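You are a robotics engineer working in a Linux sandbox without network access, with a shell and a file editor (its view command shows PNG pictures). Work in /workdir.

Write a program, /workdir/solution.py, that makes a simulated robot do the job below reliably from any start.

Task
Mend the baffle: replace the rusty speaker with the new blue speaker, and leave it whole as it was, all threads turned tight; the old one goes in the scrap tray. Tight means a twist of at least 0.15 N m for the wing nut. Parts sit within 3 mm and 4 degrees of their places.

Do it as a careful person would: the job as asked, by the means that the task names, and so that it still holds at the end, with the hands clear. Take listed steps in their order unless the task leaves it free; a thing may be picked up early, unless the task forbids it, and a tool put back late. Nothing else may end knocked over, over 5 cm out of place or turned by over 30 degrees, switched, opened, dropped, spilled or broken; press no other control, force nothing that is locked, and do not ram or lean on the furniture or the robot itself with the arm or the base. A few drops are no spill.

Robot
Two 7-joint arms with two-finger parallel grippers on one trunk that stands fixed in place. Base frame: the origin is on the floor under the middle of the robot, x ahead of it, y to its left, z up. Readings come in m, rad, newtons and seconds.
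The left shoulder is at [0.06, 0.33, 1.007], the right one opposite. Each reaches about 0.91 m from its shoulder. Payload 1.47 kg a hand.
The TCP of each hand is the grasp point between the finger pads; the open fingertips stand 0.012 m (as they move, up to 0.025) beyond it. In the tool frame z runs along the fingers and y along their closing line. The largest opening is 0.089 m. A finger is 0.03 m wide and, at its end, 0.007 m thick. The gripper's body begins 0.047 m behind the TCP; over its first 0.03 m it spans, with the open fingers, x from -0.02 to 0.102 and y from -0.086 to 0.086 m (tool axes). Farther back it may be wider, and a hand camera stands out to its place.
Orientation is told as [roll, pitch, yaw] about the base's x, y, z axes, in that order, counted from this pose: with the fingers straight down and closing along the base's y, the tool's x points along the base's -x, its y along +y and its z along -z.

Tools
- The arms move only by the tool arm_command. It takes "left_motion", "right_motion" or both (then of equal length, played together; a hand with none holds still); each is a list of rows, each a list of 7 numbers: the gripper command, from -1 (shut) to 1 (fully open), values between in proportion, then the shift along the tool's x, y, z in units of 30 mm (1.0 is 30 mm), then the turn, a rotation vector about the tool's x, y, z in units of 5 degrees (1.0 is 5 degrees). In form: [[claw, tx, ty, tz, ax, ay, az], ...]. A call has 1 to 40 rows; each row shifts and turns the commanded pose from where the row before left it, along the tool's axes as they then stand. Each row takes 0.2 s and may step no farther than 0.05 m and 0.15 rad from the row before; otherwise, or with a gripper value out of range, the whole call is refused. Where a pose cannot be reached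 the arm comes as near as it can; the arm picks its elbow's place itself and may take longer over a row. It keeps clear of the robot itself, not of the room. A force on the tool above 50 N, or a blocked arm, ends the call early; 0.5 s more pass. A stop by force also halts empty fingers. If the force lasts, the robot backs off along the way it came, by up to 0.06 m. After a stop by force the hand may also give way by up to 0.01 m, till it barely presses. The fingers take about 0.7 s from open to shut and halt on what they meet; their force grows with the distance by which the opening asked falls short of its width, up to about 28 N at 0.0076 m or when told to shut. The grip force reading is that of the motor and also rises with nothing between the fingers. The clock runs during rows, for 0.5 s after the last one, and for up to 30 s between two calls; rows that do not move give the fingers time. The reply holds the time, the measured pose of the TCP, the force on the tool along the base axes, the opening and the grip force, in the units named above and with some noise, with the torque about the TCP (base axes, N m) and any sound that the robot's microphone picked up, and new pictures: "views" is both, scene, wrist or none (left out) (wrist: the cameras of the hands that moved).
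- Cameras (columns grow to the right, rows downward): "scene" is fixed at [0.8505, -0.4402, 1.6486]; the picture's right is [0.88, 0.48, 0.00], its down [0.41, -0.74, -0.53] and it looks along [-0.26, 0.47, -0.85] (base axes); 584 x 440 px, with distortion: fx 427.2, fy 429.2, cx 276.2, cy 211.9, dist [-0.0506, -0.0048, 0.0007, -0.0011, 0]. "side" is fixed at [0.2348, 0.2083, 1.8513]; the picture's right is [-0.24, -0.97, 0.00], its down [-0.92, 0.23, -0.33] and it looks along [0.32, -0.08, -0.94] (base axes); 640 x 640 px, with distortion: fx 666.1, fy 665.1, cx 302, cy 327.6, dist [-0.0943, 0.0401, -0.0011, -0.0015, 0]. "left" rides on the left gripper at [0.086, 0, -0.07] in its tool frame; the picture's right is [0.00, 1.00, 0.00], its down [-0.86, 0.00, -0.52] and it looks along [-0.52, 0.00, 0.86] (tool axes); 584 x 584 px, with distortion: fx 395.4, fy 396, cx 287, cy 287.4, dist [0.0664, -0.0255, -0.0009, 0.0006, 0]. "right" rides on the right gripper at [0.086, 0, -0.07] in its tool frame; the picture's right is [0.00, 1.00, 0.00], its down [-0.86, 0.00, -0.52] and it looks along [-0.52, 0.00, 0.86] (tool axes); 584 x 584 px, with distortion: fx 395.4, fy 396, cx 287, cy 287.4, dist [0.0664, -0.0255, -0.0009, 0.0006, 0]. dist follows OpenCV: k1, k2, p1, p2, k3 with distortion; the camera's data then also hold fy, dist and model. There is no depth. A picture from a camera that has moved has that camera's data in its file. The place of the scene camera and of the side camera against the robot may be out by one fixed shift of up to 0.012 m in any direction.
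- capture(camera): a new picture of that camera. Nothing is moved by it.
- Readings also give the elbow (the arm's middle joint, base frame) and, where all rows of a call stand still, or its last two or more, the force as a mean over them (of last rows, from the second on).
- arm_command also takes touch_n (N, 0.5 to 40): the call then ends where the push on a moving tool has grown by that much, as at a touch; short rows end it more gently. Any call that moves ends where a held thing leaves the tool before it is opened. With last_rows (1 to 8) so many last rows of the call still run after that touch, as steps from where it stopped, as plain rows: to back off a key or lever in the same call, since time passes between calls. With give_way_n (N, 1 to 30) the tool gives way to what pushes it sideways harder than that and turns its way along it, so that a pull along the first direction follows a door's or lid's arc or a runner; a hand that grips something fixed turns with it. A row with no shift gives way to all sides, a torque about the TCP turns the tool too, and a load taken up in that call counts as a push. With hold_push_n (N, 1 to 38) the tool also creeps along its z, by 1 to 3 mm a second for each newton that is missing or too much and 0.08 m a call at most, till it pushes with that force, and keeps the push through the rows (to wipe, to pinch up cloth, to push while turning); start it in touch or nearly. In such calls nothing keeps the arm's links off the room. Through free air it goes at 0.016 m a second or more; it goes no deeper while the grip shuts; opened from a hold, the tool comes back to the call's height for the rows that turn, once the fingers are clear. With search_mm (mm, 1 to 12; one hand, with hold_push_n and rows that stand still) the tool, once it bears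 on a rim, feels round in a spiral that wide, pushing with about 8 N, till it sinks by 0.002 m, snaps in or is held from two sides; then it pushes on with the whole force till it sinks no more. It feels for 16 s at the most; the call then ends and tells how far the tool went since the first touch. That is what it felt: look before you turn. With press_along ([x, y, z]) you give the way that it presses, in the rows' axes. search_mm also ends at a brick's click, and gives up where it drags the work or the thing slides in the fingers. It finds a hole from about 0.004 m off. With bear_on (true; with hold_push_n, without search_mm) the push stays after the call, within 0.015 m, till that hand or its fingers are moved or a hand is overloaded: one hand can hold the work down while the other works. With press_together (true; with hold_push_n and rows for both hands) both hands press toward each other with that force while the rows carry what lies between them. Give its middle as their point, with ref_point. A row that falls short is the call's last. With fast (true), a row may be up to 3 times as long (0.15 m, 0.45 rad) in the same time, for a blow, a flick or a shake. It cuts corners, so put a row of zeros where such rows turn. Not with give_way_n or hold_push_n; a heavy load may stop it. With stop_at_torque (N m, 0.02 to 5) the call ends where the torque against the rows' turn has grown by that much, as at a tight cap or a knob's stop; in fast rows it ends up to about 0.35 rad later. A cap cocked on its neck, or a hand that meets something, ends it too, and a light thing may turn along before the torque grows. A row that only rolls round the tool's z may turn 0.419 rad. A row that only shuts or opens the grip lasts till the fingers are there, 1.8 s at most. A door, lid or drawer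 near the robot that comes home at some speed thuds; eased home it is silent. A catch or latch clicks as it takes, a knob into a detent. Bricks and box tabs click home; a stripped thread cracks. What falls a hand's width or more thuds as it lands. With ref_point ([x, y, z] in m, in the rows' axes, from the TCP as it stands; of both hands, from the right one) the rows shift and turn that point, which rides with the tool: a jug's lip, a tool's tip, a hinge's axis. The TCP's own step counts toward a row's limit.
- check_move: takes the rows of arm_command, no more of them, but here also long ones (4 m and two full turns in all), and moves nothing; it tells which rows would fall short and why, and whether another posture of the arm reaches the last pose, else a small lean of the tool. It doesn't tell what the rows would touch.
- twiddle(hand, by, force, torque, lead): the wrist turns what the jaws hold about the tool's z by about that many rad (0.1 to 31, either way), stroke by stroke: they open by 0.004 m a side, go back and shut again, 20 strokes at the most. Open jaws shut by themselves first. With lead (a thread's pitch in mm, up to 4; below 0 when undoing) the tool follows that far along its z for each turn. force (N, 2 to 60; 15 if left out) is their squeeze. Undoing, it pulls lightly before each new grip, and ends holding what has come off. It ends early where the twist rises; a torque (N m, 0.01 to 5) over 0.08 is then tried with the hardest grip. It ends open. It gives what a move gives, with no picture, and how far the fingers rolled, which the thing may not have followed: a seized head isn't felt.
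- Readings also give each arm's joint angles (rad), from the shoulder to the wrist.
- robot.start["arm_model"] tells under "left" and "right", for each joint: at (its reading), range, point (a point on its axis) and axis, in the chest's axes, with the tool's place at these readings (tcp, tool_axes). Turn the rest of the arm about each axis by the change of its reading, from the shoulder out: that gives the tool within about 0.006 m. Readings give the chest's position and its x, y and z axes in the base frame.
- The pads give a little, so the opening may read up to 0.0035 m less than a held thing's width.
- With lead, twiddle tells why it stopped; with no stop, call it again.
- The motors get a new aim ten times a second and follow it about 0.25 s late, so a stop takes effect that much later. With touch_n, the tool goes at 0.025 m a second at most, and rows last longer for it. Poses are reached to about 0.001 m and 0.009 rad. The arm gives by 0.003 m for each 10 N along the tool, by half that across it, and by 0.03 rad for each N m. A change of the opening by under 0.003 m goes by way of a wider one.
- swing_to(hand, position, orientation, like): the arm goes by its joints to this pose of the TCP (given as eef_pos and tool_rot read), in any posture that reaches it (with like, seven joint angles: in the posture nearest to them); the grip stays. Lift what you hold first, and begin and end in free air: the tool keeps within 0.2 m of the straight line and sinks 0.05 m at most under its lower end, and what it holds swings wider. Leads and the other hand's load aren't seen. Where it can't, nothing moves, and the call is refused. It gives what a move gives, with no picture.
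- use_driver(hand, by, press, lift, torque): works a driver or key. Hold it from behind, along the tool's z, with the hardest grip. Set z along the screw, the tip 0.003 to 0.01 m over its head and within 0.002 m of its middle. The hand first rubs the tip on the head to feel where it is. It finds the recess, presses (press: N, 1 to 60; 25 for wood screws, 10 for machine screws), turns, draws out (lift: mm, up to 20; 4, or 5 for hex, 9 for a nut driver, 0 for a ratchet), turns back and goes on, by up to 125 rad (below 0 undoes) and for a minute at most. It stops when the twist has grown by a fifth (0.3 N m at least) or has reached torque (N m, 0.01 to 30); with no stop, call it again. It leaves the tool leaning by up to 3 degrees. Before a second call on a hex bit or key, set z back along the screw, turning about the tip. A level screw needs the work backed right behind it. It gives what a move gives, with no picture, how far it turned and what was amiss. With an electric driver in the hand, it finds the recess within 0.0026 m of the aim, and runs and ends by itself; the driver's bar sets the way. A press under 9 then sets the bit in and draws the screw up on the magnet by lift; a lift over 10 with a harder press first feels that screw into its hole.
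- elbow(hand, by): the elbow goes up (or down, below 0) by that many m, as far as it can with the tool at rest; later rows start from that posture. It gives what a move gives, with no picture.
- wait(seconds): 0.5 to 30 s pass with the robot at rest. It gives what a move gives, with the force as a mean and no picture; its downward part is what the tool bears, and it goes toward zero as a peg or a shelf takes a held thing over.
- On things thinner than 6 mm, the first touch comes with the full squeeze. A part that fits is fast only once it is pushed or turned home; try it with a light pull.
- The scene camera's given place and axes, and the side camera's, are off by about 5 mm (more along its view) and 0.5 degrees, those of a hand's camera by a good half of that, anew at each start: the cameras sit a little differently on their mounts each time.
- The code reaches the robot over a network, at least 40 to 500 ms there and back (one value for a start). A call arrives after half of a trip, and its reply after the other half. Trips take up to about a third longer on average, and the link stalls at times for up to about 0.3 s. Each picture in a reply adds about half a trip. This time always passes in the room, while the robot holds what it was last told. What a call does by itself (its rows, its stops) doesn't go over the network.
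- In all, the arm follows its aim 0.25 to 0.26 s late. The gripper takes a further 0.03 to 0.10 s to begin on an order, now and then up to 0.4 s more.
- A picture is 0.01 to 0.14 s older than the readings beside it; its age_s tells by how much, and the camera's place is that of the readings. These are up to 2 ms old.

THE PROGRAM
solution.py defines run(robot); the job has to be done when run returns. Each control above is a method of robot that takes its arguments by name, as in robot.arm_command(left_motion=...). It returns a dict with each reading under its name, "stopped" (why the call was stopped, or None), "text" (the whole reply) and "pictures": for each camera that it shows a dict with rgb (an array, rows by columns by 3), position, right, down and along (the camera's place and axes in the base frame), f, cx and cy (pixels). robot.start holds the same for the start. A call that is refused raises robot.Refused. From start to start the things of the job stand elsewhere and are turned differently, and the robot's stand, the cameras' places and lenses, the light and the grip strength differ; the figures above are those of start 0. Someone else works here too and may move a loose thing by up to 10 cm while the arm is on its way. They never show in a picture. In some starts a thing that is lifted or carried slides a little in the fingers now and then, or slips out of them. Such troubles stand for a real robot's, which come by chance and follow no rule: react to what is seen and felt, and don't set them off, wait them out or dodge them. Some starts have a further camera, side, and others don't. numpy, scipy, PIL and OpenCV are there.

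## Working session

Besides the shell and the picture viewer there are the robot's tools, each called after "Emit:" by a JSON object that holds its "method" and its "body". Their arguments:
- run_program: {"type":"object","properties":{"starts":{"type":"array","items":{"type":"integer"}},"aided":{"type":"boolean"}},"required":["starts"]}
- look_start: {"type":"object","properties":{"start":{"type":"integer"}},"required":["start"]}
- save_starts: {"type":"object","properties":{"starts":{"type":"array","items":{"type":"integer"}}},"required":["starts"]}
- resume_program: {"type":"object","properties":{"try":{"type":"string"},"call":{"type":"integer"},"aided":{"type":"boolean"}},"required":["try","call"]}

Start 0 reads:
time: 0.0
left_eef_pos: [0.4462, 0.3176, 1.0447]
left_tool_rot: [0.0, 0.0, 0.0]
left_wrist_force: [0.2, 0.4, 0.6]
left_ft_torque: [-0.04, -0.02, -0.02]
left_opening: 0.0888
left_grasp_force: 0.1
left_joint angles: [1.154, -0.56, -0.88, 2.115, -0.428, 1.422, -2.719]
left_elbow: [0.0441, 0.464, 1.271]
right_eef_pos: [0.389, -0.0456, 1.0864]
right_tool_rot: [0.0, 0.0, 0.0]
right_wrist_force: [-0.1, -0.8, -0.4]
right_ft_torque: [0.01, 0.01, -0.01]
right_opening: 0.0889
right_grasp_force: 0.0
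right_joint angles: [0.644, -0.148, 0.063, 1.859, 0.009, 1.429, -2.436]
right_elbow: [0.0653, -0.3214, 1.3039]
chest position: [0.0001, 0.0, 1.0069]
chest axes: [[1.0, -0.0002, 0.0], [0.0002, 1.0, 0.0], [0.0, 0.0, 1.0]]
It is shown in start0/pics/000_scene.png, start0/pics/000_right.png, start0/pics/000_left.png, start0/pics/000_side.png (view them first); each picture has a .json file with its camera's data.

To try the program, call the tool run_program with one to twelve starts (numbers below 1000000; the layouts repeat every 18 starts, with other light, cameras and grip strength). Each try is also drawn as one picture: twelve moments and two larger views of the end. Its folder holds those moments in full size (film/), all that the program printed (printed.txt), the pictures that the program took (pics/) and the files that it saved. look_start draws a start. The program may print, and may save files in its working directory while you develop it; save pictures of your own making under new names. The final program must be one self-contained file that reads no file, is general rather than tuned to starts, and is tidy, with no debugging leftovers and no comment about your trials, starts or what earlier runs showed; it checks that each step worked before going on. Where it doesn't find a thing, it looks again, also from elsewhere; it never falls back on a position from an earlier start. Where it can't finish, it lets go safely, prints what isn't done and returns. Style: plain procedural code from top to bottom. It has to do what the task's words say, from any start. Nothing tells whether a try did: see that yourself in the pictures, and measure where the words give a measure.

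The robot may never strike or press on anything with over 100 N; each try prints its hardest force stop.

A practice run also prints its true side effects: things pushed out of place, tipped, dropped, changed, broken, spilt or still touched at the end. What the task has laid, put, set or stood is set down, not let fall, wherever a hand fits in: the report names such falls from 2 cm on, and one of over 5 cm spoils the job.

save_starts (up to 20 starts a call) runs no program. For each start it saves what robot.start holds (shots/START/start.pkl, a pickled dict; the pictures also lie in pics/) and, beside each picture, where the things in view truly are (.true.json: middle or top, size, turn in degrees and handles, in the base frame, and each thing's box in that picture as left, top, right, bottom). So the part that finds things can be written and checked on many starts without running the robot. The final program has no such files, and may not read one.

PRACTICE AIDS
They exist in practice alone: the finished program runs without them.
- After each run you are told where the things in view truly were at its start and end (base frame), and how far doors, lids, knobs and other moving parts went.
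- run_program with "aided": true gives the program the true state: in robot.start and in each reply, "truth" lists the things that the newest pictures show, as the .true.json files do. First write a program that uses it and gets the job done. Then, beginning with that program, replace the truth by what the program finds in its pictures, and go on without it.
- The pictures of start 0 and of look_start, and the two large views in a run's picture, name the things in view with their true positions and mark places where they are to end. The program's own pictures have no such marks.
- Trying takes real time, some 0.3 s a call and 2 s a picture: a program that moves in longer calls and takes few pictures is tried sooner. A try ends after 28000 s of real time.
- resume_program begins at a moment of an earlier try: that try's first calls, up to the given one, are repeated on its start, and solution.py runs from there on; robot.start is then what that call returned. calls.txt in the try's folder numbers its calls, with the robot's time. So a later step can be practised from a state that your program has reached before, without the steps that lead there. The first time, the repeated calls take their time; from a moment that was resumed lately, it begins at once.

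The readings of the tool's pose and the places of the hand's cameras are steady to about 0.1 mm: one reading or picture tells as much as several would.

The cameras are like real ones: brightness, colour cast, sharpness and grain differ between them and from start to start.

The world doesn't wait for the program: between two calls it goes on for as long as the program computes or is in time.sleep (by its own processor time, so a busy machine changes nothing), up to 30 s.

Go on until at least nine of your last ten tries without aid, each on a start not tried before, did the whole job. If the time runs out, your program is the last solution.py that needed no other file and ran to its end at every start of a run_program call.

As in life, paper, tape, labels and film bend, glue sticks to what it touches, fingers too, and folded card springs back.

```bash
cd /workdir; ls -laR . | head -50; cat start0/pics/*.json; nproc; free -g; python3 -V
```

```text
.:
total 16
drwxr-xr-x  4 agent agent 4096 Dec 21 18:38 .
drwxr-xr-x 22 root  root  4096 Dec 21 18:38 ..
drwxr-xr-x  2 agent agent 4096 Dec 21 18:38 pics
drwxr-xr-x  3 agent agent 4096 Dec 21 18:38 start0

./pics:
total 8
drwxr-xr-x 2 agent agent 4096 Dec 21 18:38 .
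drwxr-xr-x 4 agent agent 4096 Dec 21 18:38 ..

./start0:
total 12
drwxr-xr-x 3 agent agent 4096 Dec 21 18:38 .
drwxr-xr-x 4 agent agent 4096 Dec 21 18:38 ..
drwxr-xr-x 2 agent agent 4096 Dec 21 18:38 pics

./start0/pics:
total 1620
drwxr-xr-x 2 agent agent   4096 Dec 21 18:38 .
drwxr-xr-x 3 agent agent   4096 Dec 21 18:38 ..
-rw-r--r-- 1 agent agent    272 Jan  1  1970 000_left.json
-rw-r--r-- 1 agent agent 411180 Jan  1  1970 000_left.png
-rw-r--r-- 1 agent agent    275 Jan  1  1970 000_right.json
-rw-r--r-- 1 agent agent 396657 Jan  1  1970 000_right.png
-rw-r--r-- 1 agent agent    277 Jan  1  1970 000_scene.json
-rw-r--r-- 1 agent agent 330585 Jan  1  1970 000_scene.png
-rw-r--r-- 1 agent agent    279 Jan  1  1970 000_side.json
-rw-r--r-- 1 agent agent 489520 Jan  1  1970 000_side.png
{"position": [0.3597, 0.318, 1.115], "right": [-0.0009, 1.0, 0.0004], "down": [0.8558, 0.0006, 0.5172], "along": [0.5172, 0.0007, -0.8558], "f": 395.4, "cx": 287.0, "cy": 287.4, "fy": 396.0, "dist": [0.0664, -0.0255, -0.0009, 0.0006, 0], "model": "radial", "age_s": 0.102}{"position": [0.3025, -0.0456, 1.1557], "right": [-0.0002, 1.0, 0.0001], "down": [0.8559, 0.0001, 0.5171], "along": [0.5171, 0.0001, -0.8559], "f": 395.4, "cx": 287.0, "cy": 287.4, "fy": 396.0, "dist": [0.0664, -0.0255, -0.0009, 0.0006, 0], "model": "radial", "age_s": 0.121}{"position": [0.8505, -0.4402, 1.6486], "right": [0.8769, 0.4806, 0.0], "down": [0.4071, -0.7429, -0.5314], "along": [-0.2554, 0.466, -0.8471], "f": 427.2, "cx": 276.2, "cy": 211.9, "fy": 429.2, "dist": [-0.0506, -0.0048, 0.0007, -0.0011, 0], "model": "radial", "age_s": 0.087}{"position": [0.2348, 0.2083, 1.8513], "right": [-0.2443, -0.9697, 0.0], "down": [-0.9156, 0.2307, -0.3292], "along": [0.3192, -0.0804, -0.9443], "f": 666.1, "cx": 302.0, "cy": 327.6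, "fy": 665.1, "dist": [-0.0943, 0.0401, -0.0011, -0.0015, 0], "model": "radial", "age_s": 0.105}2
               total        used        free      shared  buff/cache   available
Mem:               3           0           3           0           0           3
Swap:              0           0           0
Python 3.13.15
```

View /workdir/start0/pics/000_scene.png

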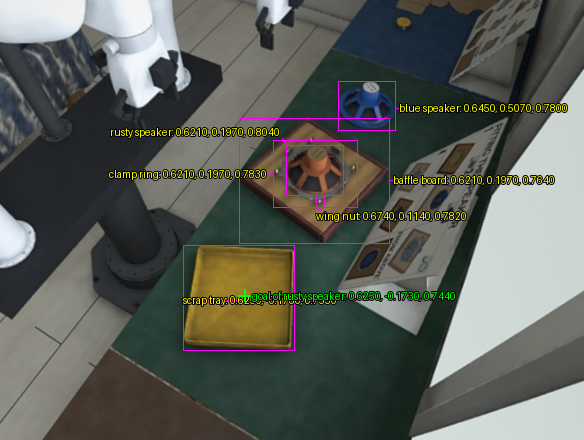

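View /workdir/start0/pics/000_right.png

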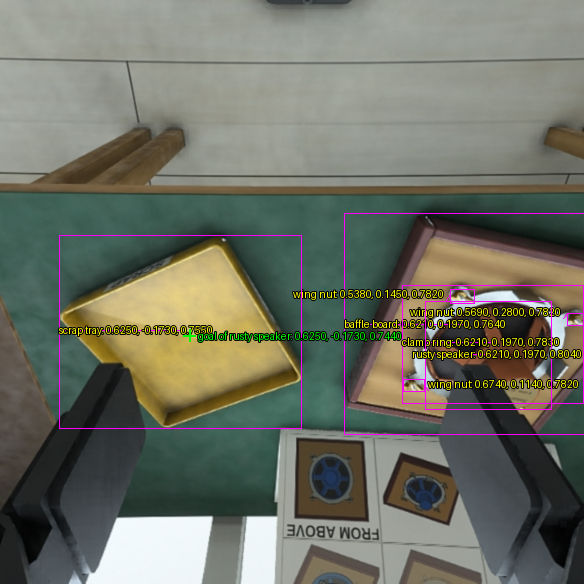

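View /workdir/start0/pics/000_left.png

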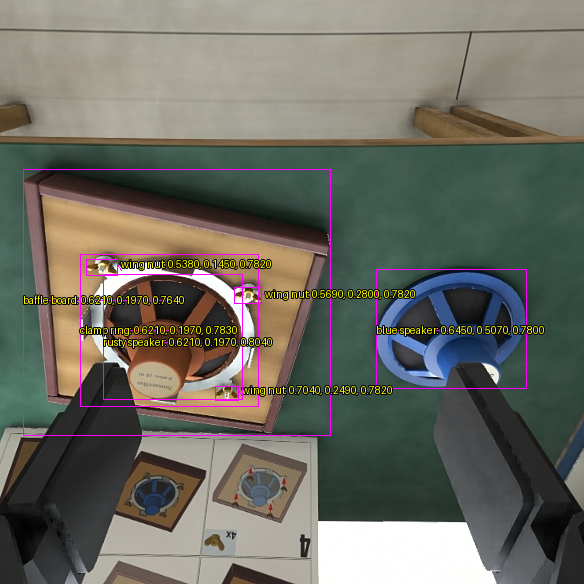

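View /workdir/start0/pics/000_side.png

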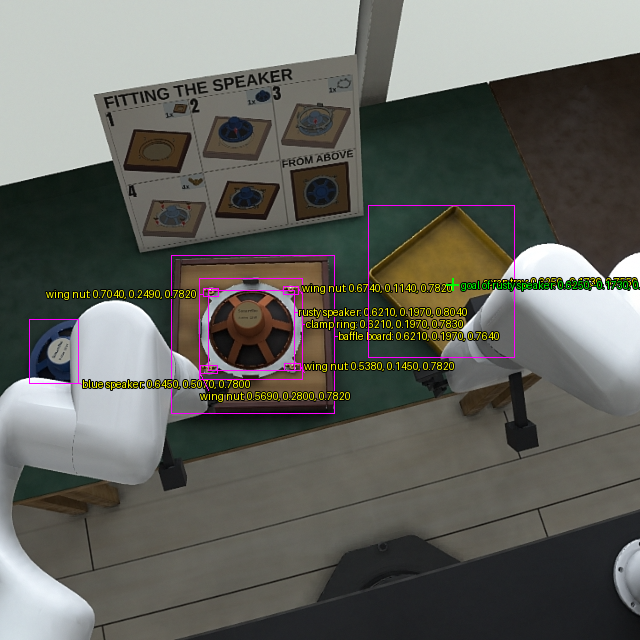

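Emit:
{"method": "save_starts", "body": {"starts": [0,1,2,3,4,5,6,7,8,9,10,11,12,13,14,15,16,17]}}

```text
shots/0: start.pkl, pics/000_scene.true.json, pics/000_right.true.json, pics/000_left.true.json, pics/000_side.true.json
shots/1: start.pkl, pics/000_scene.true.json, pics/000_right.true.json, pics/000_left.true.json, pics/000_side.true.json
shots/2: start.pkl, pics/000_scene.true.json, pics/000_right.true.json, pics/000_left.true.json, pics/000_side.true.json
shots/3: start.pkl, pics/000_scene.true.json, pics/000_right.true.json, pics/000_left.true.json, pics/000_side.true.json
shots/4: start.pkl, pics/000_scene.true.json, pics/000_right.true.json, pics/000_left.true.json, pics/000_side.true.json
shots/5: start.pkl, pics/000_scene.true.json, pics/000_right.true.json, pics/000_left.true.json, pics/000_side.true.json
shots/6: start.pkl, pics/000_scene.true.json, pics/000_right.true.json, pics/000_left.true.json, pics/000_side.true.json
shots/7: start.pkl, pics/000_scene.true.json, pics/000_right.true.json, pics/000_left.true.json, pics/000_side.true.json
shots/8: start.pkl, pics/000_scene.true.json, pics/000_right.true.json, pics/000_left.true.json, pics/000_side.true.json
shots/9: start.pkl, pics/000_scene.true.json, pics/000_right.true.json, pics/000_left.true.json, pics/000_side.true.json
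shots/10: start.pkl, pics/000_scene.true.json, pics/000_right.true.json, pics/000_left.true.json, pics/000_side.true.json
shots/11: start.pkl, pics/000_scene.true.json, pics/000_right.true.json, pics/000_left.true.json, pics/000_side.true.json
shots/12: start.pkl, pics/000_scene.true.json, pics/000_right.true.json, pics/000_left.true.json, pics/000_side.true.json
shots/13: start.pkl, pics/000_scene.true.json, pics/000_right.true.json, pics/000_left.true.json, pics/000_side.true.json
shots/14: start.pkl, pics/000_scene.true.json, pics/000_right.true.json, pics/000_left.true.json, pics/000_side.true.json
shots/15: start.pkl, pics/000_scene.true.json, pics/000_right.true.json, pics/000_left.true.json, pics/000_side.true.json
shots/16: start.pkl, pics/000_scene.true.json, pics/000_right.true.json, pics/000_left.true.json, pics/000_side.true.json
shots/17: start.pkl, pics/000_scene.true.json, pics/000_right.true.json, pics/000_left.true.json, pics/000_side.true.json
```

```bash
cd /workdir; ls -R shots/0 shots/1; cat shots/0/pics/000_side.true.json; echo; python3 -c "
import pickle
s=pickle.load(open('shots/0/start.pkl','rb'))
for k,v in s.items():
    if k=='pictures':
        for c,p in v.items(): print(c,{a:(b if a!='rgb' else b.shape) for a,b in p.items()})
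    else: print(k,':',v)
"
```

```text
shots/0:
pics
start.pkl

shots/0/pics:
000_left.json
000_left.png
000_left.true.json
000_right.json
000_right.png
000_right.true.json
000_scene.json
000_scene.png
000_scene.true.json
000_side.json
000_side.png
000_side.true.json

shots/1:
pics
start.pkl

shots/1/pics:
000_left.json
000_left.png
000_left.true.json
000_right.json
000_right.png
000_right.true.json
000_scene.json
000_scene.png
000_scene.true.json
000_side.json
000_side.png
000_side.true.json
{"time_s": 0.0, "things": [{"name": "baffle board", "centre": [0.621, 0.197, 0.764], "size": [0.274, 0.274, 0.049], "yaw": -103.0, "tilt": 0, "foot_top_z": [0.74, 0.789], "box": [171, 255, 334, 413]}, {"name": "blue speaker", "centre": [0.645, 0.507, 0.78], "size": [0.165, 0.165, 0.081], "yaw": -34.0, "tilt": 0, "foot_top_z": [0.74, 0.821], "handles": [[0.645, 0.507, 0.804]], "box": [29, 319, 78, 383]}, {"name": "clamp ring", "centre": [0.621, 0.197, 0.783], "size": [0.174, 0.174, 0.022], "yaw": -103.0, "tilt": 0, "foot_top_z": [0.772, 0.794], "box": [199, 278, 302, 379]}, {"name": "wing nut", "centre": [0.674, 0.114, 0.782], "size": [0.026, 0.012, 0.014], "yaw": -103.0, "tilt": 0, "foot_top_z": [0.775, 0.789], "box": [283, 286, 298, 294]}, {"name": "wing nut", "centre": [0.704, 0.249, 0.782], "size": [0.026, 0.012, 0.014], "yaw": -103.0, "tilt": 0, "foot_top_z": [0.775, 0.789], "box": [203, 288, 218, 296]}, {"name": "wing nut", "centre": [0.569, 0.28, 0.782], "size": [0.026, 0.012, 0.014], "yaw": -103.0, "tilt": 0, "foot_top_z": [0.775, 0.789], "box": [200, 365, 217, 373]}, {"name": "wing nut", "centre": [0.538, 0.145, 0.782], "size": [0.026, 0.012, 0.014], "yaw": -103.0, "tilt": 0, "foot_top_z": [0.775, 0.789], "box": [284, 363, 300, 370]}, {"name": "rusty speaker", "centre": [0.621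, 0.197, 0.804], "size": [0.165, 0.165, 0.081], "yaw": -103.0, "tilt": 0, "foot_top_z": [0.764, 0.845], "handles": [[0.621, 0.197, 0.828]], "box": [208, 290, 294, 370]}, {"name": "scrap", "top": [0.625, -0.173, 0.744], "size": [0.214, 0.214], "yaw": -64.0}, {"name": "scrap tray", "centre": [0.625, -0.173, 0.755], "size": [0.22, 0.22, 0.03], "yaw": -64.0, "tilt": 0, "foot_top_z": [0.74, 0.77], "box": [368, 205, 514, 357]}]}
stopped : None
text : time: 0.0
left_eef_pos: [0.4462, 0.3176, 1.0447]
left_tool_rot: [0.0, 0.0, 0.0]
left_wrist_force: [0.2, 0.4, 0.6]
left_ft_torque: [-0.04, -0.02, -0.02]
left_opening: 0.0888
left_grasp_force: 0.1
left_joint angles: [1.154, -0.56, -0.88, 2.115, -0.428, 1.422, -2.719]
left_elbow: [0.0441, 0.464, 1.271]
right_eef_pos: [0.389, -0.0456, 1.0864]
right_tool_rot: [0.0, 0.0, 0.0]
right_wrist_force: [-0.1, -0.8, -0.4]
right_ft_torque: [0.01, 0.01, -0.01]
right_opening: 0.0889
right_grasp_force: 0.0
right_joint angles: [0.644, -0.148, 0.063, 1.859, 0.009, 1.429, -2.436]
right_elbow: [0.0653, -0.3214, 1.3039]
chest position: [0.0001, 0.0, 1.0069]
chest axes: [[1.0, -0.0002, 0.0], [0.0002, 1.0, 0.0], [0.0, 0.0, 1.0]]
time : 0.0
left_eef_pos : [0.4462, 0.3176, 1.0447]
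left_tool_rot : [0.0, 0.0, 0.0]
left_wrist_force : [0.2, 0.4, 0.6]
left_ft_torque : [-0.04, -0.02, -0.02]
left_opening : 0.0888
left_grasp_force : 0.1
left_joint angles : [1.154, -0.56, -0.88, 2.115, -0.428, 1.422, -2.719]
left_elbow : [0.0441, 0.464, 1.271]
right_eef_pos : [0.389, -0.0456, 1.0864]
right_tool_rot : [0.0, 0.0, 0.0]
right_wrist_force : [-0.1, -0.8, -0.4]
right_ft_torque : [0.01, 0.01, -0.01]
right_opening : 0.0889
right_grasp_force : 0.0
right_joint angles : [0.644, -0.148, 0.063, 1.859, 0.009, 1.429, -2.436]
right_elbow : [0.0653, -0.3214, 1.3039]
chest position : [0.0001, 0.0, 1.0069]
chest axes : [[1.0, -0.0002, 0.0], [0.0002, 1.0, 0.0], [0.0, 0.0, 1.0]]
scene {'position': array([ 0.8505, -0.4402,  1.6486]), 'right': array([0.8769, 0.4806, 0.    ]), 'down': array([ 0.4071, -0.7429, -0.5314]), 'along': array([-0.2554,  0.466 , -0.8471]), 'f': 427.2, 'cx': 276.2, 'cy': 211.9, 'fy': 429.2, 'dist': array([-0.0506, -0.0048,  0.0007, -0.0011,  0.    ]), 'model': 'radial', 'age_s': 0.087, 'rgb': (440, 584, 3)}
right {'position': array([ 0.3025, -0.0456,  1.1557]), 'right': array([-2.e-04,  1.e+00,  1.e-04]), 'down': array([8.559e-01, 1.000e-04, 5.171e-01]), 'along': array([ 5.171e-01,  1.000e-04, -8.559e-01]), 'f': 395.4, 'cx': 287.0, 'cy': 287.4, 'fy': 396.0, 'dist': array([ 0.0664, -0.0255, -0.0009,  0.0006,  0.    ]), 'model': 'radial', 'age_s': 0.121, 'rgb': (584, 584, 3)}
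left {'position': array([0.3597, 0.318 , 1.115 ]), 'right': array([-9.e-04,  1.e+00,  4.e-04]), 'down': array([8.558e-01, 6.000e-04, 5.172e-01]), 'along': array([ 5.172e-01,  7.000e-04, -8.558e-01]), 'f': 395.4, 'cx': 287.0, 'cy': 287.4, 'fy': 396.0, 'dist': array([ 0.0664, -0.0255, -0.0009,  0.0006,  0.    ]), 'model': 'radial', 'age_s': 0.102, 'rgb': (584, 584, 3)}
side {'position': array([0.2348, 0.2083, 1.8513]), 'right': array([-0.2443, -0.9697,  0.    ]), 'down': array([-0.9156,  0.2307, -0.3292]), 'along': array([ 0.3192, -0.0804, -0.9443]), 'f': 666.1, 'cx': 302.0, 'cy': 327.6, 'fy': 665.1, 'dist': array([-0.0943,  0.0401, -0.0011, -0.0015,  0.    ]), 'model': 'radial', 'age_s': 0.105, 'rgb': (640, 640, 3)}
arm_model : {'left': {'at': [1.15279, -0.56043, -0.88034, 2.11482, -0.42708, 1.42175, -2.71887], 'range': [[-3.05433, 3.05433], [-2.02458, 2.05949], [-3.05433, 3.05433], [-0.05236, 3.15905], [-3.05433, 3.05433], [-1.65806, 3.10669], [-3.05433, 3.05433]], 'point': [[0.06, 0.33, 0.0], [0.06, 0.33, 0.0], [-0.0032, 0.4723, 0.2482], [0.0453, 0.4629, 0.266], [0.3769, 0.349, 0.2847], [0.3769, 0.349, 0.2847], [0.4462, 0.3178, 0.1877]], 'axis': [[0.0, 0.0, -1.0], [0.9139, 0.4059, 0.0], [0.2157, -0.4857, -0.8471], [0.317, 0.8554, -0.4098], [-0.9019, 0.4055, 0.1488], [0.41, 0.9121, -0.0003], [0.0004, 0.0001, 1.0]], 'slides': [False, False, False, False, False, False, False], 'tcp': [0.4462, 0.3178, 0.0379], 'tool_axes': [[-1.0, -0.0002, 0.0004], [-0.0002, 1.0, -0.0001], [-0.0004, -0.0001, -1.0]]}, 'right': {'at': [0.6435, -0.14818, 0.06318, 1.85965, 0.00942, 1.42977, -2.43665], 'range': [[-3.05433, 3.05433], [-2.02458, 2.05949], [-3.05433, 3.05433], [-0.05236, 3.15905], [-3.05433, 3.05433], [-1.65806, 3.10669], [-3.05433, 3.05433]], 'point': [[0.06, -0.33, 0.0], [0.06, -0.33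, 0.0], [0.0254, -0.3559, 0.2898], [0.0649, -0.3222, 0.2975], [0.331, -0.0949, 0.3261], [0.331, -0.0949, 0.3261], [0.3889, -0.0457, 0.2291]], 'axis': [[0.0, 0.0, 1.0], [-0.6, 0.8, 0.0], [-0.1181, -0.0885, 0.9891], [-0.6488, 0.7609, -0.0093], [0.7542, 0.6414, -0.1405], [-0.6478, 0.7618, 0.0], [0.0, 0.0001, -1.0]], 'slides': [False, False, False, False, False, False, False], 'tcp': [0.3889, -0.0457, 0.0793], 'tool_axes': [[-1.0, 0.0002, 0.0], [0.0002, 1.0, 0.0001], [0.0, 0.0001, -1.0]]}}
```

```bash
cd /workdir; cat > summ.py <<'E'
import pickle,json,glob,sys
for i in sorted(int(d.split('/')[1]) for d in glob.glob('shots/*')):
    s=pickle.load(open(f'shots/{i}/start.pkl','rb'))
    th={}
    for f in glob.glob(f'shots/{i}/pics/*.true.json'):
        for t in json.load(open(f))['things']:
            th[(t['name'],tuple(t.get('centre',t.get('top'))))]=t
    print('==',i,list(s['pictures']),s['left_eef_pos'],s['left_tool_rot'],s['right_eef_pos'],s['right_tool_rot'],s['chest position'],s['chest axes'][0], s['pictures']['scene']['position'])
    for k,t in sorted(th.items()):
        if k[0]!='scrap':print('   ',k,t['size'],t['yaw'],t.get('foot_top_z'))
E
python3 summ.py
```

```text
== 0 ['scene', 'right', 'left', 'side'] [0.4462, 0.3176, 1.0447] [0.0, 0.0, 0.0] [0.389, -0.0456, 1.0864] [0.0, 0.0, 0.0] [0.0001, 0.0, 1.0069] [1.0, -0.0002, 0.0] [ 0.8505 -0.4402  1.6486]
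    ('baffle board', (0.621, 0.197, 0.764)) [0.274, 0.274, 0.049] -103.0 [0.74, 0.789]
    ('blue speaker', (0.645, 0.507, 0.78)) [0.165, 0.165, 0.081] -34.0 [0.74, 0.821]
    ('clamp ring', (0.621, 0.197, 0.783)) [0.174, 0.174, 0.022] -103.0 [0.772, 0.794]
    ('rusty speaker', (0.621, 0.197, 0.804)) [0.165, 0.165, 0.081] -103.0 [0.764, 0.845]
    ('scrap tray', (0.625, -0.173, 0.755)) [0.22, 0.22, 0.03] -64.0 [0.74, 0.77]
    ('wing nut', (0.538, 0.145, 0.782)) [0.026, 0.012, 0.014] -103.0 [0.775, 0.789]
    ('wing nut', (0.569, 0.28, 0.782)) [0.026, 0.012, 0.014] -103.0 [0.775, 0.789]
    ('wing nut', (0.674, 0.114, 0.782)) [0.026, 0.012, 0.014] -103.0 [0.775, 0.789]
    ('wing nut', (0.704, 0.249, 0.782)) [0.026, 0.012, 0.014] -103.0 [0.775, 0.789]
== 1 ['scene', 'right', 'left', 'side'] [0.4305, 0.1704, 1.0214] [0.0, 0.0, 0.0] [0.5489, -0.2871, 0.9887] [0.0, 0.0, 0.0] [-0.0, 0.0001, 1.007] [1.0, -0.0002, 0.0] [0.4129 0.7693 1.3844]
    ('baffle board', (0.694, 0.059, 0.764)) [0.274, 0.274, 0.049] -92.0 [0.74, 0.789]
    ('blue speaker', (0.637, 0.339, 0.78)) [0.165, 0.165, 0.081] -88.0 [0.74, 0.821]
    ('clamp ring', (0.694, 0.059, 0.783)) [0.174, 0.174, 0.022] -92.0 [0.772, 0.794]
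    ('rusty speaker', (0.694, 0.059, 0.804)) [0.165, 0.165, 0.081] -92.0 [0.764, 0.845]
    ('scrap tray', (0.659, -0.285, 0.755)) [0.22, 0.22, 0.03] -91.0 [0.74, 0.77]
    ('wing nut', (0.622, -0.008, 0.782)) [0.026, 0.012, 0.014] -92.0 [0.775, 0.789]
    ('wing nut', (0.628, 0.131, 0.782)) [0.026, 0.012, 0.014] -92.0 [0.775, 0.789]
    ('wing nut', (0.761, -0.013, 0.782)) [0.026, 0.012, 0.014] -92.0 [0.775, 0.789]
    ('wing nut', (0.766, 0.125, 0.782)) [0.026, 0.012, 0.014] -92.0 [0.775, 0.789]
== 2 ['scene', 'right', 'left', 'side'] [0.4136, 0.3378, 1.0379] [0.0, 0.0, 0.0] [0.4588, -0.0611, 0.9904] [0.0, 0.0, 0.0] [0.0, 0.0003, 1.0071] [1.0, 0.0, 0.0] [0.2214 1.218  1.6127]
    ('baffle board', (0.657, 0.214, 0.764)) [0.274, 0.274, 0.049] -85.0 [0.74, 0.789]
    ('blue speaker', (0.662, 0.525, 0.78)) [0.165, 0.165, 0.081] -24.0 [0.74, 0.821]
    ('clamp ring', (0.657, 0.214, 0.783)) [0.174, 0.174, 0.022] -85.0 [0.772, 0.794]
    ('rusty speaker', (0.657, 0.214, 0.804)) [0.165, 0.165, 0.081] -85.0 [0.764, 0.845]
    ('scrap tray', (0.612, -0.152, 0.755)) [0.22, 0.22, 0.03] -79.0 [0.74, 0.77]
    ('wing nut', (0.583, 0.277, 0.782)) [0.026, 0.012, 0.014] -85.0 [0.775, 0.789]
    ('wing nut', (0.594, 0.139, 0.782)) [0.026, 0.012, 0.014] -85.0 [0.775, 0.789]
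    ('wing nut', (0.721, 0.289, 0.782)) [0.026, 0.012, 0.014] -85.0 [0.775, 0.789]
    ('wing nut', (0.732, 0.151, 0.782)) [0.026, 0.012, 0.014] -85.0 [0.775, 0.789]
== 3 ['scene', 'right', 'left', 'side'] [0.4105, 0.2142, 1.051] [0.0, -0.002, 0.0] [0.4545, -0.0872, 1.0489] [0.0, 0.0, 0.0] [-0.0002, -0.0001, 1.007] [1.0, -0.0002, 0.0] [0.3789 0.7556 1.5742]
    ('baffle board', (0.724, 0.149, 0.764)) [0.274, 0.274, 0.049] -81.0 [0.74, 0.789]
    ('blue speaker', (0.756, 0.475, 0.78)) [0.165, 0.165, 0.081] 87.0 [0.74, 0.821]
    ('clamp ring', (0.724, 0.149, 0.783)) [0.174, 0.174, 0.022] -81.0 [0.772, 0.794]
    ('rusty speaker', (0.724, 0.149, 0.804)) [0.165, 0.165, 0.081] -81.0 [0.764, 0.845]
    ('scrap tray', (0.754, -0.172, 0.755)) [0.22, 0.22, 0.03] -86.0 [0.74, 0.77]
    ('wing nut', (0.644, 0.206, 0.782)) [0.026, 0.012, 0.014] -81.0 [0.775, 0.789]
    ('wing nut', (0.666, 0.069, 0.782)) [0.026, 0.012, 0.014] -81.0 [0.775, 0.789]
    ('wing nut', (0.781, 0.229, 0.782)) [0.026, 0.012, 0.014] -81.0 [0.775, 0.789]
    ('wing nut', (0.803, 0.092, 0.782)) [0.026, 0.012, 0.014] -81.0 [0.775, 0.789]
== 4 ['scene', 'right', 'left', 'side'] [0.4027, 0.228, 1.0553] [0.0, 0.0, 0.0] [0.4374, -0.1511, 1.0361] [0.0, 0.0, 0.0] [-0.0001, -0.0, 1.0071] [1.0, -0.0002, 0.0] [0.4243 0.6645 1.6085]
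    ('baffle board', (0.638, 0.089, 0.764)) [0.274, 0.274, 0.049] -82.0 [0.74, 0.789]
    ('blue speaker', (0.679, 0.391, 0.78)) [0.165, 0.165, 0.081] -85.0 [0.74, 0.821]
    ('clamp ring', (0.638, 0.089, 0.783)) [0.174, 0.174, 0.022] -82.0 [0.772, 0.794]
    ('rusty speaker', (0.638, 0.089, 0.804)) [0.165, 0.165, 0.081] -82.0 [0.764, 0.845]
    ('scrap tray', (0.625, -0.247, 0.755)) [0.22, 0.22, 0.03] -83.0 [0.74, 0.77]
    ('wing nut', (0.561, 0.149, 0.782)) [0.026, 0.012, 0.014] -82.0 [0.775, 0.789]
    ('wing nut', (0.579, 0.012, 0.782)) [0.026, 0.012, 0.014] -82.0 [0.775, 0.789]
    ('wing nut', (0.698, 0.167, 0.782)) [0.026, 0.012, 0.014] -82.0 [0.775, 0.789]
    ('wing nut', (0.716, 0.03, 0.782)) [0.026, 0.012, 0.014] -82.0 [0.775, 0.789]
== 5 ['scene', 'right', 'left', 'side'] [0.4338, 0.1614, 1.0141] [0.0, 0.0, 0.0] [0.4355, -0.2472, 1.0537] [0.0, 0.0, 0.0] [-0.0, 0.0001, 1.0071] [1.0, -0.0002, 0.0] [-0.0197  0.9768  1.6087]
    ('baffle board', (0.587, 0.008, 0.764)) [0.274, 0.274, 0.049] -87.0 [0.74, 0.789]
    ('blue speaker', (0.563, 0.366, 0.78)) [0.165, 0.165, 0.081] 26.0 [0.74, 0.821]
    ('clamp ring', (0.587, 0.008, 0.783)) [0.174, 0.174, 0.022] -87.0 [0.772, 0.794]
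    ('rusty speaker', (0.587, 0.008, 0.804)) [0.165, 0.165, 0.081] -87.0 [0.764, 0.845]
    ('scrap tray', (0.523, -0.324, 0.755)) [0.22, 0.22, 0.03] -94.0 [0.74, 0.77]
    ('wing nut', (0.514, 0.073, 0.782)) [0.026, 0.012, 0.014] -87.0 [0.775, 0.789]
    ('wing nut', (0.522, -0.065, 0.782)) [0.026, 0.012, 0.014] -87.0 [0.775, 0.789]
    ('wing nut', (0.652, 0.081, 0.782)) [0.026, 0.012, 0.014] -87.0 [0.775, 0.789]
    ('wing nut', (0.66, -0.057, 0.782)) [0.026, 0.012, 0.014] -87.0 [0.775, 0.789]
== 6 ['scene', 'right', 'left', 'side'] [0.3629, 0.1471, 1.0822] [0.0, 0.0, 0.0] [0.4417, -0.1382, 1.0328] [0.0, 0.0, 0.0] [-0.0001, -0.0002, 1.0071] [1.0, -0.0002, 0.0] [0.5088 0.8741 1.4959]
    ('baffle board', (0.706, 0.104, 0.764)) [0.274, 0.274, 0.049] -93.0 [0.74, 0.789]
    ('blue speaker', (0.704, 0.474, 0.78)) [0.165, 0.165, 0.081] -157.0 [0.74, 0.821]
    ('clamp ring', (0.706, 0.104, 0.783)) [0.174, 0.174, 0.022] -93.0 [0.772, 0.794]
    ('rusty speaker', (0.706, 0.104, 0.804)) [0.165, 0.165, 0.081] -93.0 [0.764, 0.845]
    ('scrap tray', (0.671, -0.234, 0.755)) [0.22, 0.22, 0.03] -88.0 [0.74, 0.77]
    ('wing nut', (0.633, 0.038, 0.782)) [0.026, 0.012, 0.014] -93.0 [0.775, 0.789]
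    ('wing nut', (0.64, 0.177, 0.782)) [0.026, 0.012, 0.014] -93.0 [0.775, 0.789]
    ('wing nut', (0.772, 0.031, 0.782)) [0.026, 0.012, 0.014] -93.0 [0.775, 0.789]
    ('wing nut', (0.779, 0.17, 0.782)) [0.026, 0.012, 0.014] -93.0 [0.775, 0.789]
== 7 ['scene', 'right', 'left', 'side'] [0.5519, 0.3455, 1.0256] [0.0, -0.002, 0.0] [0.3869, -0.0618, 1.0935] [0.0, 0.0, 0.0] [-0.0002, -0.0002, 1.007] [1.0, -0.0002, 0.0] [ 0.9055 -0.4     1.5702]
    ('baffle board', (0.54, 0.155, 0.764)) [0.274, 0.274, 0.049] -107.0 [0.74, 0.789]
    ('blue speaker', (0.617, 0.512, 0.78)) [0.165, 0.165, 0.081] 148.0 [0.74, 0.821]
    ('clamp ring', (0.54, 0.155, 0.783)) [0.174, 0.174, 0.022] -107.0 [0.772, 0.794]
    ('leaflet', (0.827, 0.155, 0.873)) [0.42, 0.193, 0.265] -89.0 [0.74, 1.005]
    ('rusty speaker', (0.54, 0.155, 0.804)) [0.165, 0.165, 0.081] -107.0 [0.764, 0.845]
    ('scrap tray', (0.491, -0.189, 0.755)) [0.22, 0.22, 0.03] -81.0 [0.74, 0.77]
    ('wing nut', (0.453, 0.109, 0.782)) [0.026, 0.012, 0.014] -107.0 [0.775, 0.789]
    ('wing nut', (0.494, 0.241, 0.782)) [0.026, 0.012, 0.014] -107.0 [0.775, 0.789]
    ('wing nut', (0.586, 0.068, 0.782)) [0.026, 0.012, 0.014] -107.0 [0.775, 0.789]
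    ('wing nut', (0.626, 0.2, 0.782)) [0.026, 0.012, 0.014] -107.0 [0.775, 0.789]
== 8 ['scene', 'right', 'left', 'side'] [0.4336, 0.3029, 1.0981] [0.0, 0.0, 0.0] [0.4626, -0.0114, 1.0001] [0.0, 0.0, 0.0] [0.0001, 0.0, 1.007] [1.0, 0.0, 0.0] [0.2146 1.0858 1.8413]
    ('baffle board', (0.685, 0.272, 0.764)) [0.274, 0.274, 0.049] -105.0 [0.74, 0.789]
    ('blue speaker', (0.676, 0.601, 0.78)) [0.165, 0.165, 0.081] -82.0 [0.74, 0.821]
    ('clamp ring', (0.685, 0.272, 0.783)) [0.174, 0.174, 0.022] -105.0 [0.772, 0.794]
    ('rusty speaker', (0.685, 0.272, 0.804)) [0.165, 0.165, 0.081] -105.0 [0.764, 0.845]
    ('scrap tray', (0.688, -0.127, 0.755)) [0.22, 0.22, 0.03] -88.0 [0.74, 0.77]
    ('wing nut', (0.6, 0.223, 0.782)) [0.026, 0.012, 0.014] -105.0 [0.775, 0.789]
    ('wing nut', (0.635, 0.357, 0.782)) [0.026, 0.012, 0.014] -105.0 [0.775, 0.789]
    ('wing nut', (0.734, 0.187, 0.782)) [0.026, 0.012, 0.014] -105.0 [0.775, 0.789]
    ('wing nut', (0.769, 0.321, 0.782)) [0.026, 0.012, 0.014] -105.0 [0.775, 0.789]
== 9 ['scene', 'right', 'left', 'side'] [0.3983, 0.2358, 1.0395] [0.0, -0.002, 0.0] [0.4562, -0.0775, 1.0073] [0.0, 0.0, 0.0] [-0.0001, -0.0, 1.0069] [1.0, -0.0002, 0.0] [0.2927 0.728  1.5665]
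    ('baffle board', (0.626, 0.154, 0.764)) [0.274, 0.274, 0.049] -92.0 [0.74, 0.789]
    ('blue speaker', (0.701, 0.422, 0.78)) [0.165, 0.165, 0.081] 168.0 [0.74, 0.821]
    ('clamp ring', (0.626, 0.154, 0.783)) [0.174, 0.174, 0.022] -92.0 [0.772, 0.794]
    ('rusty speaker', (0.626, 0.154, 0.804)) [0.165, 0.165, 0.081] -92.0 [0.764, 0.845]
    ('scrap tray', (0.671, -0.145, 0.755)) [0.22, 0.22, 0.03] -93.0 [0.74, 0.77]
    ('wing nut', (0.554, 0.087, 0.782)) [0.026, 0.012, 0.014] -92.0 [0.775, 0.789]
    ('wing nut', (0.558, 0.226, 0.782)) [0.026, 0.012, 0.014] -92.0 [0.775, 0.789]
    ('wing nut', (0.693, 0.083, 0.782)) [0.026, 0.012, 0.014] -92.0 [0.775, 0.789]
    ('wing nut', (0.697, 0.222, 0.782)) [0.026, 0.012, 0.014] -92.0 [0.775, 0.789]
== 10 ['scene', 'right', 'left', 'side'] [0.391, 0.2473, 1.0854] [0.0, 0.0, 0.0] [0.4585, -0.0634, 1.0179] [0.0, 0.0, 0.0] [-0.0, 0.0001, 1.0071] [1.0, -0.0002, 0.0] [0.1682 0.7911 1.5767]
    ('baffle board', (0.513, 0.144, 0.764)) [0.274, 0.274, 0.049] -96.0 [0.74, 0.789]
    ('blue speaker', (0.554, 0.472, 0.78)) [0.165, 0.165, 0.081] -66.0 [0.74, 0.821]
    ('clamp ring', (0.513, 0.144, 0.783)) [0.174, 0.174, 0.022] -96.0 [0.772, 0.794]
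    ('rusty speaker', (0.513, 0.144, 0.804)) [0.165, 0.165, 0.081] -96.0 [0.764, 0.845]
    ('scrap tray', (0.54, -0.194, 0.755)) [0.22, 0.22, 0.03] -74.0 [0.74, 0.77]
    ('wing nut', (0.436, 0.082, 0.782)) [0.026, 0.012, 0.014] -96.0 [0.775, 0.789]
    ('wing nut', (0.451, 0.22, 0.782)) [0.026, 0.012, 0.014] -96.0 [0.775, 0.789]
    ('wing nut', (0.574, 0.067, 0.782)) [0.026, 0.012, 0.014] -96.0 [0.775, 0.789]
    ('wing nut', (0.589, 0.205, 0.782)) [0.026, 0.012, 0.014] -96.0 [0.775, 0.789]
== 11 ['scene', 'right', 'left', 'side'] [0.4227, 0.1888, 1.0163] [0.0, 0.0, 0.0] [0.3542, -0.167, 1.0985] [0.0, 0.0, 0.0] [0.0001, -0.0, 1.007] [1.0, -0.0002, 0.0] [ 0.3019 -0.5516  1.6221]
    ('baffle board', (0.615, 0.06, 0.764)) [0.274, 0.274, 0.049] -84.0 [0.74, 0.789]
    ('blue speaker', (0.61, 0.331, 0.78)) [0.165, 0.165, 0.081] 94.0 [0.74, 0.821]
    ('clamp ring', (0.615, 0.06, 0.783)) [0.174, 0.174, 0.022] -84.0 [0.772, 0.794]
    ('rusty speaker', (0.615, 0.06, 0.804)) [0.165, 0.165, 0.081] -84.0 [0.764, 0.845]
    ('scrap tray', (0.606, -0.273, 0.755)) [0.22, 0.22, 0.03] -75.0 [0.74, 0.77]
    ('wing nut', (0.539, 0.121, 0.782)) [0.026, 0.012, 0.014] -84.0 [0.775, 0.789]
    ('wing nut', (0.554, -0.016, 0.782)) [0.026, 0.012, 0.014] -84.0 [0.775, 0.789]
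    ('wing nut', (0.677, 0.136, 0.782)) [0.026, 0.012, 0.014] -84.0 [0.775, 0.789]
    ('wing nut', (0.692, -0.002, 0.782)) [0.026, 0.012, 0.014] -84.0 [0.775, 0.789]
== 12 ['scene', 'right', 'left', 'side'] [0.4374, 0.1512, 1.0228] [0.0, 0.0, 0.0] [0.4824, -0.2296, 1.008] [0.0, 0.0, 0.0] [-0.0003, 0.0, 1.007] [1.0, 0.0, 0.0] [0.2091 0.6371 1.528 ]
    ('baffle board', (0.643, 0.056, 0.764)) [0.274, 0.274, 0.049] -75.0 [0.74, 0.789]
    ('blue speaker', (0.69, 0.359, 0.78)) [0.165, 0.165, 0.081] -169.0 [0.74, 0.821]
    ('clamp ring', (0.643, 0.056, 0.783)) [0.174, 0.174, 0.022] -75.0 [0.772, 0.794]
    ('rusty speaker', (0.643, 0.056, 0.804)) [0.165, 0.165, 0.081] -75.0 [0.764, 0.845]
    ('scrap tray', (0.636, -0.276, 0.755)) [0.22, 0.22, 0.03] -71.0 [0.74, 0.77]
    ('wing nut', (0.558, 0.105, 0.782)) [0.026, 0.012, 0.014] -75.0 [0.775, 0.789]
    ('wing nut', (0.594, -0.029, 0.782)) [0.026, 0.012, 0.014] -75.0 [0.775, 0.789]
    ('wing nut', (0.692, 0.141, 0.782)) [0.026, 0.012, 0.014] -75.0 [0.775, 0.789]
    ('wing nut', (0.728, 0.007, 0.782)) [0.026, 0.012, 0.014] -75.0 [0.775, 0.789]
== 13 ['scene', 'right', 'left', 'side'] [0.5516, 0.3739, 0.9893] [0.0, -0.002, 0.0] [0.3848, -0.0726, 1.0709] [0.0, 0.0, 0.0] [0.0001, -0.0001, 1.0071] [1.0, -0.0002, 0.0] [ 0.2107 -0.7076  1.3943]
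    ('baffle board', (0.526, 0.119, 0.764)) [0.274, 0.274, 0.049] -88.0 [0.74, 0.789]
    ('blue speaker', (0.498, 0.387, 0.78)) [0.165, 0.165, 0.081] -24.0 [0.74, 0.821]
    ('clamp ring', (0.526, 0.119, 0.783)) [0.174, 0.174, 0.022] -88.0 [0.772, 0.794]
    ('leaflet', (0.815, 0.266, 0.873)) [0.42, 0.193, 0.265] -90.0 [0.74, 1.005]
    ('rusty speaker', (0.526, 0.119, 0.804)) [0.165, 0.165, 0.081] -88.0 [0.764, 0.845]
    ('scrap tray', (0.606, -0.193, 0.755)) [0.22, 0.22, 0.03] -108.0 [0.74, 0.77]
    ('wing nut', (0.455, 0.186, 0.782)) [0.026, 0.012, 0.014] -88.0 [0.775, 0.789]
    ('wing nut', (0.459, 0.048, 0.782)) [0.026, 0.012, 0.014] -88.0 [0.775, 0.789]
    ('wing nut', (0.593, 0.19, 0.782)) [0.026, 0.012, 0.014] -88.0 [0.775, 0.789]
    ('wing nut', (0.597, 0.052, 0.782)) [0.026, 0.012, 0.014] -88.0 [0.775, 0.789]
== 14 ['scene', 'right', 'left', 'side'] [0.4315, 0.354, 1.0365] [0.0, 0.0, 0.0] [0.5127, -0.0504, 1.0431] [0.0, 0.0, 0.0] [0.0, 0.0001, 1.0071] [1.0, -0.0002, 0.0] [0.0998 1.2054 1.6365]
    ('baffle board', (0.568, 0.23, 0.764)) [0.274, 0.274, 0.049] -96.0 [0.74, 0.789]
    ('blue speaker', (0.563, 0.518, 0.78)) [0.165, 0.165, 0.081] -113.0 [0.74, 0.821]
    ('clamp ring', (0.568, 0.23, 0.783)) [0.174, 0.174, 0.022] -96.0 [0.772, 0.794]
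    ('rusty speaker', (0.568, 0.23, 0.804)) [0.165, 0.165, 0.081] -96.0 [0.764, 0.845]
    ('scrap tray', (0.581, -0.095, 0.755)) [0.22, 0.22, 0.03] -69.0 [0.74, 0.77]
    ('wing nut', (0.491, 0.169, 0.782)) [0.026, 0.012, 0.014] -96.0 [0.775, 0.789]
    ('wing nut', (0.507, 0.307, 0.782)) [0.026, 0.012, 0.014] -96.0 [0.775, 0.789]
    ('wing nut', (0.629, 0.153, 0.782)) [0.026, 0.012, 0.014] -96.0 [0.775, 0.789]
    ('wing nut', (0.644, 0.291, 0.782)) [0.026, 0.012, 0.014] -96.0 [0.775, 0.789]
== 15 ['scene', 'right', 'left', 'side'] [0.4211, 0.1919, 1.0699] [0.0, 0.0, 0.0] [0.4364, -0.1544, 1.0479] [0.0, -0.002, -0.002] [0.0001, -0.0002, 1.007] [1.0, -0.0002, 0.0] [0.3963 0.7538 1.538 ]
    ('baffle board', (0.723, 0.125, 0.764)) [0.274, 0.274, 0.049] -108.0 [0.74, 0.789]
    ('blue speaker', (0.761, 0.414, 0.78)) [0.165, 0.165, 0.081] -173.0 [0.74, 0.821]
    ('clamp ring', (0.723, 0.125, 0.783)) [0.174, 0.174, 0.022] -108.0 [0.772, 0.794]
    ('rusty speaker', (0.723, 0.125, 0.804)) [0.165, 0.165, 0.081] -108.0 [0.764, 0.845]
    ('scrap tray', (0.762, -0.222, 0.755)) [0.22, 0.22, 0.03] -93.0 [0.74, 0.77]
    ('wing nut', (0.636, 0.08, 0.782)) [0.026, 0.012, 0.014] -108.0 [0.775, 0.789]
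    ('wing nut', (0.678, 0.212, 0.782)) [0.026, 0.012, 0.014] -108.0 [0.775, 0.789]
    ('wing nut', (0.769, 0.038, 0.782)) [0.026, 0.012, 0.014] -108.0 [0.775, 0.789]
    ('wing nut', (0.81, 0.17, 0.782)) [0.026, 0.012, 0.014] -108.0 [0.775, 0.789]
== 16 ['scene', 'right', 'left', 'side'] [0.4075, 0.2192, 1.0336] [0.0, 0.0, 0.0] [0.4348, -0.1592, 1.0319] [0.0, 0.0, 0.0] [-0.0001, 0.0, 1.0069] [1.0, -0.0002, 0.0] [0.3772 0.8643 1.3732]
    ('baffle board', (0.693, 0.122, 0.764)) [0.274, 0.274, 0.049] -84.0 [0.74, 0.789]
    ('blue speaker', (0.623, 0.446, 0.78)) [0.165, 0.165, 0.081] 7.0 [0.74, 0.821]
    ('clamp ring', (0.693, 0.122, 0.783)) [0.174, 0.174, 0.022] -84.0 [0.772, 0.794]
    ('rusty speaker', (0.693, 0.122, 0.804)) [0.165, 0.165, 0.081] -84.0 [0.764, 0.845]
    ('scrap tray', (0.632, -0.179, 0.755)) [0.22, 0.22, 0.03] -87.0 [0.74, 0.77]
    ('wing nut', (0.617, 0.184, 0.782)) [0.026, 0.012, 0.014] -84.0 [0.775, 0.789]
    ('wing nut', (0.631, 0.046, 0.782)) [0.026, 0.012, 0.014] -84.0 [0.775, 0.789]
    ('wing nut', (0.755, 0.198, 0.782)) [0.026, 0.012, 0.014] -84.0 [0.775, 0.789]
    ('wing nut', (0.769, 0.06, 0.782)) [0.026, 0.012, 0.014] -84.0 [0.775, 0.789]
== 17 ['scene', 'right', 'left', 'side'] [0.4384, 0.1485, 1.0689] [0.0, 0.0, 0.0] [0.5249, -0.2114, 0.9922] [0.0, 0.0, 0.0] [-0.0001, 0.0001, 1.0071] [1.0, -0.0002, 0.0] [0.2879 0.7708 1.4312]
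    ('baffle board', (0.669, 0.058, 0.764)) [0.274, 0.274, 0.049] -83.0 [0.74, 0.789]
    ('blue speaker', (0.704, 0.372, 0.78)) [0.165, 0.165, 0.081] 84.0 [0.74, 0.821]
    ('clamp ring', (0.669, 0.058, 0.783)) [0.174, 0.174, 0.022] -83.0 [0.772, 0.794]
    ('rusty speaker', (0.669, 0.058, 0.804)) [0.165, 0.165, 0.081] -83.0 [0.764, 0.845]
    ('scrap tray', (0.721, -0.297, 0.755)) [0.22, 0.22, 0.03] -91.0 [0.74, 0.77]
    ('wing nut', (0.592, 0.118, 0.782)) [0.026, 0.012, 0.014] -83.0 [0.775, 0.789]
    ('wing nut', (0.61, -0.019, 0.782)) [0.026, 0.012, 0.014] -83.0 [0.775, 0.789]
    ('wing nut', (0.729, 0.136, 0.782)) [0.026, 0.012, 0.014] -83.0 [0.775, 0.789]
    ('wing nut', (0.747, -0.001, 0.782)) [0.026, 0.012, 0.014] -83.0 [0.775, 0.789]
```

```bash
cd /workdir; python3 -c "
from PIL import Image
import numpy as np
for c in ['scene','side','left','right']:
  for part in range(2):
    ims=[Image.open(f'shots/{i}/pics/000_{c}.png').convert('RGB') for i in range(part*9,part*9+9)]
    W=Image.new('RGB',(640*3,640*3 if c!='scene' else 480*3))
    for k,im in enumerate(ims): W.paste(im,(640*(k%3),(640 if c!='scene' else 480)*(k//3)))
    W.save(f'pics/m_{c}{part}.png')
"
```

```text
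(no output)
```

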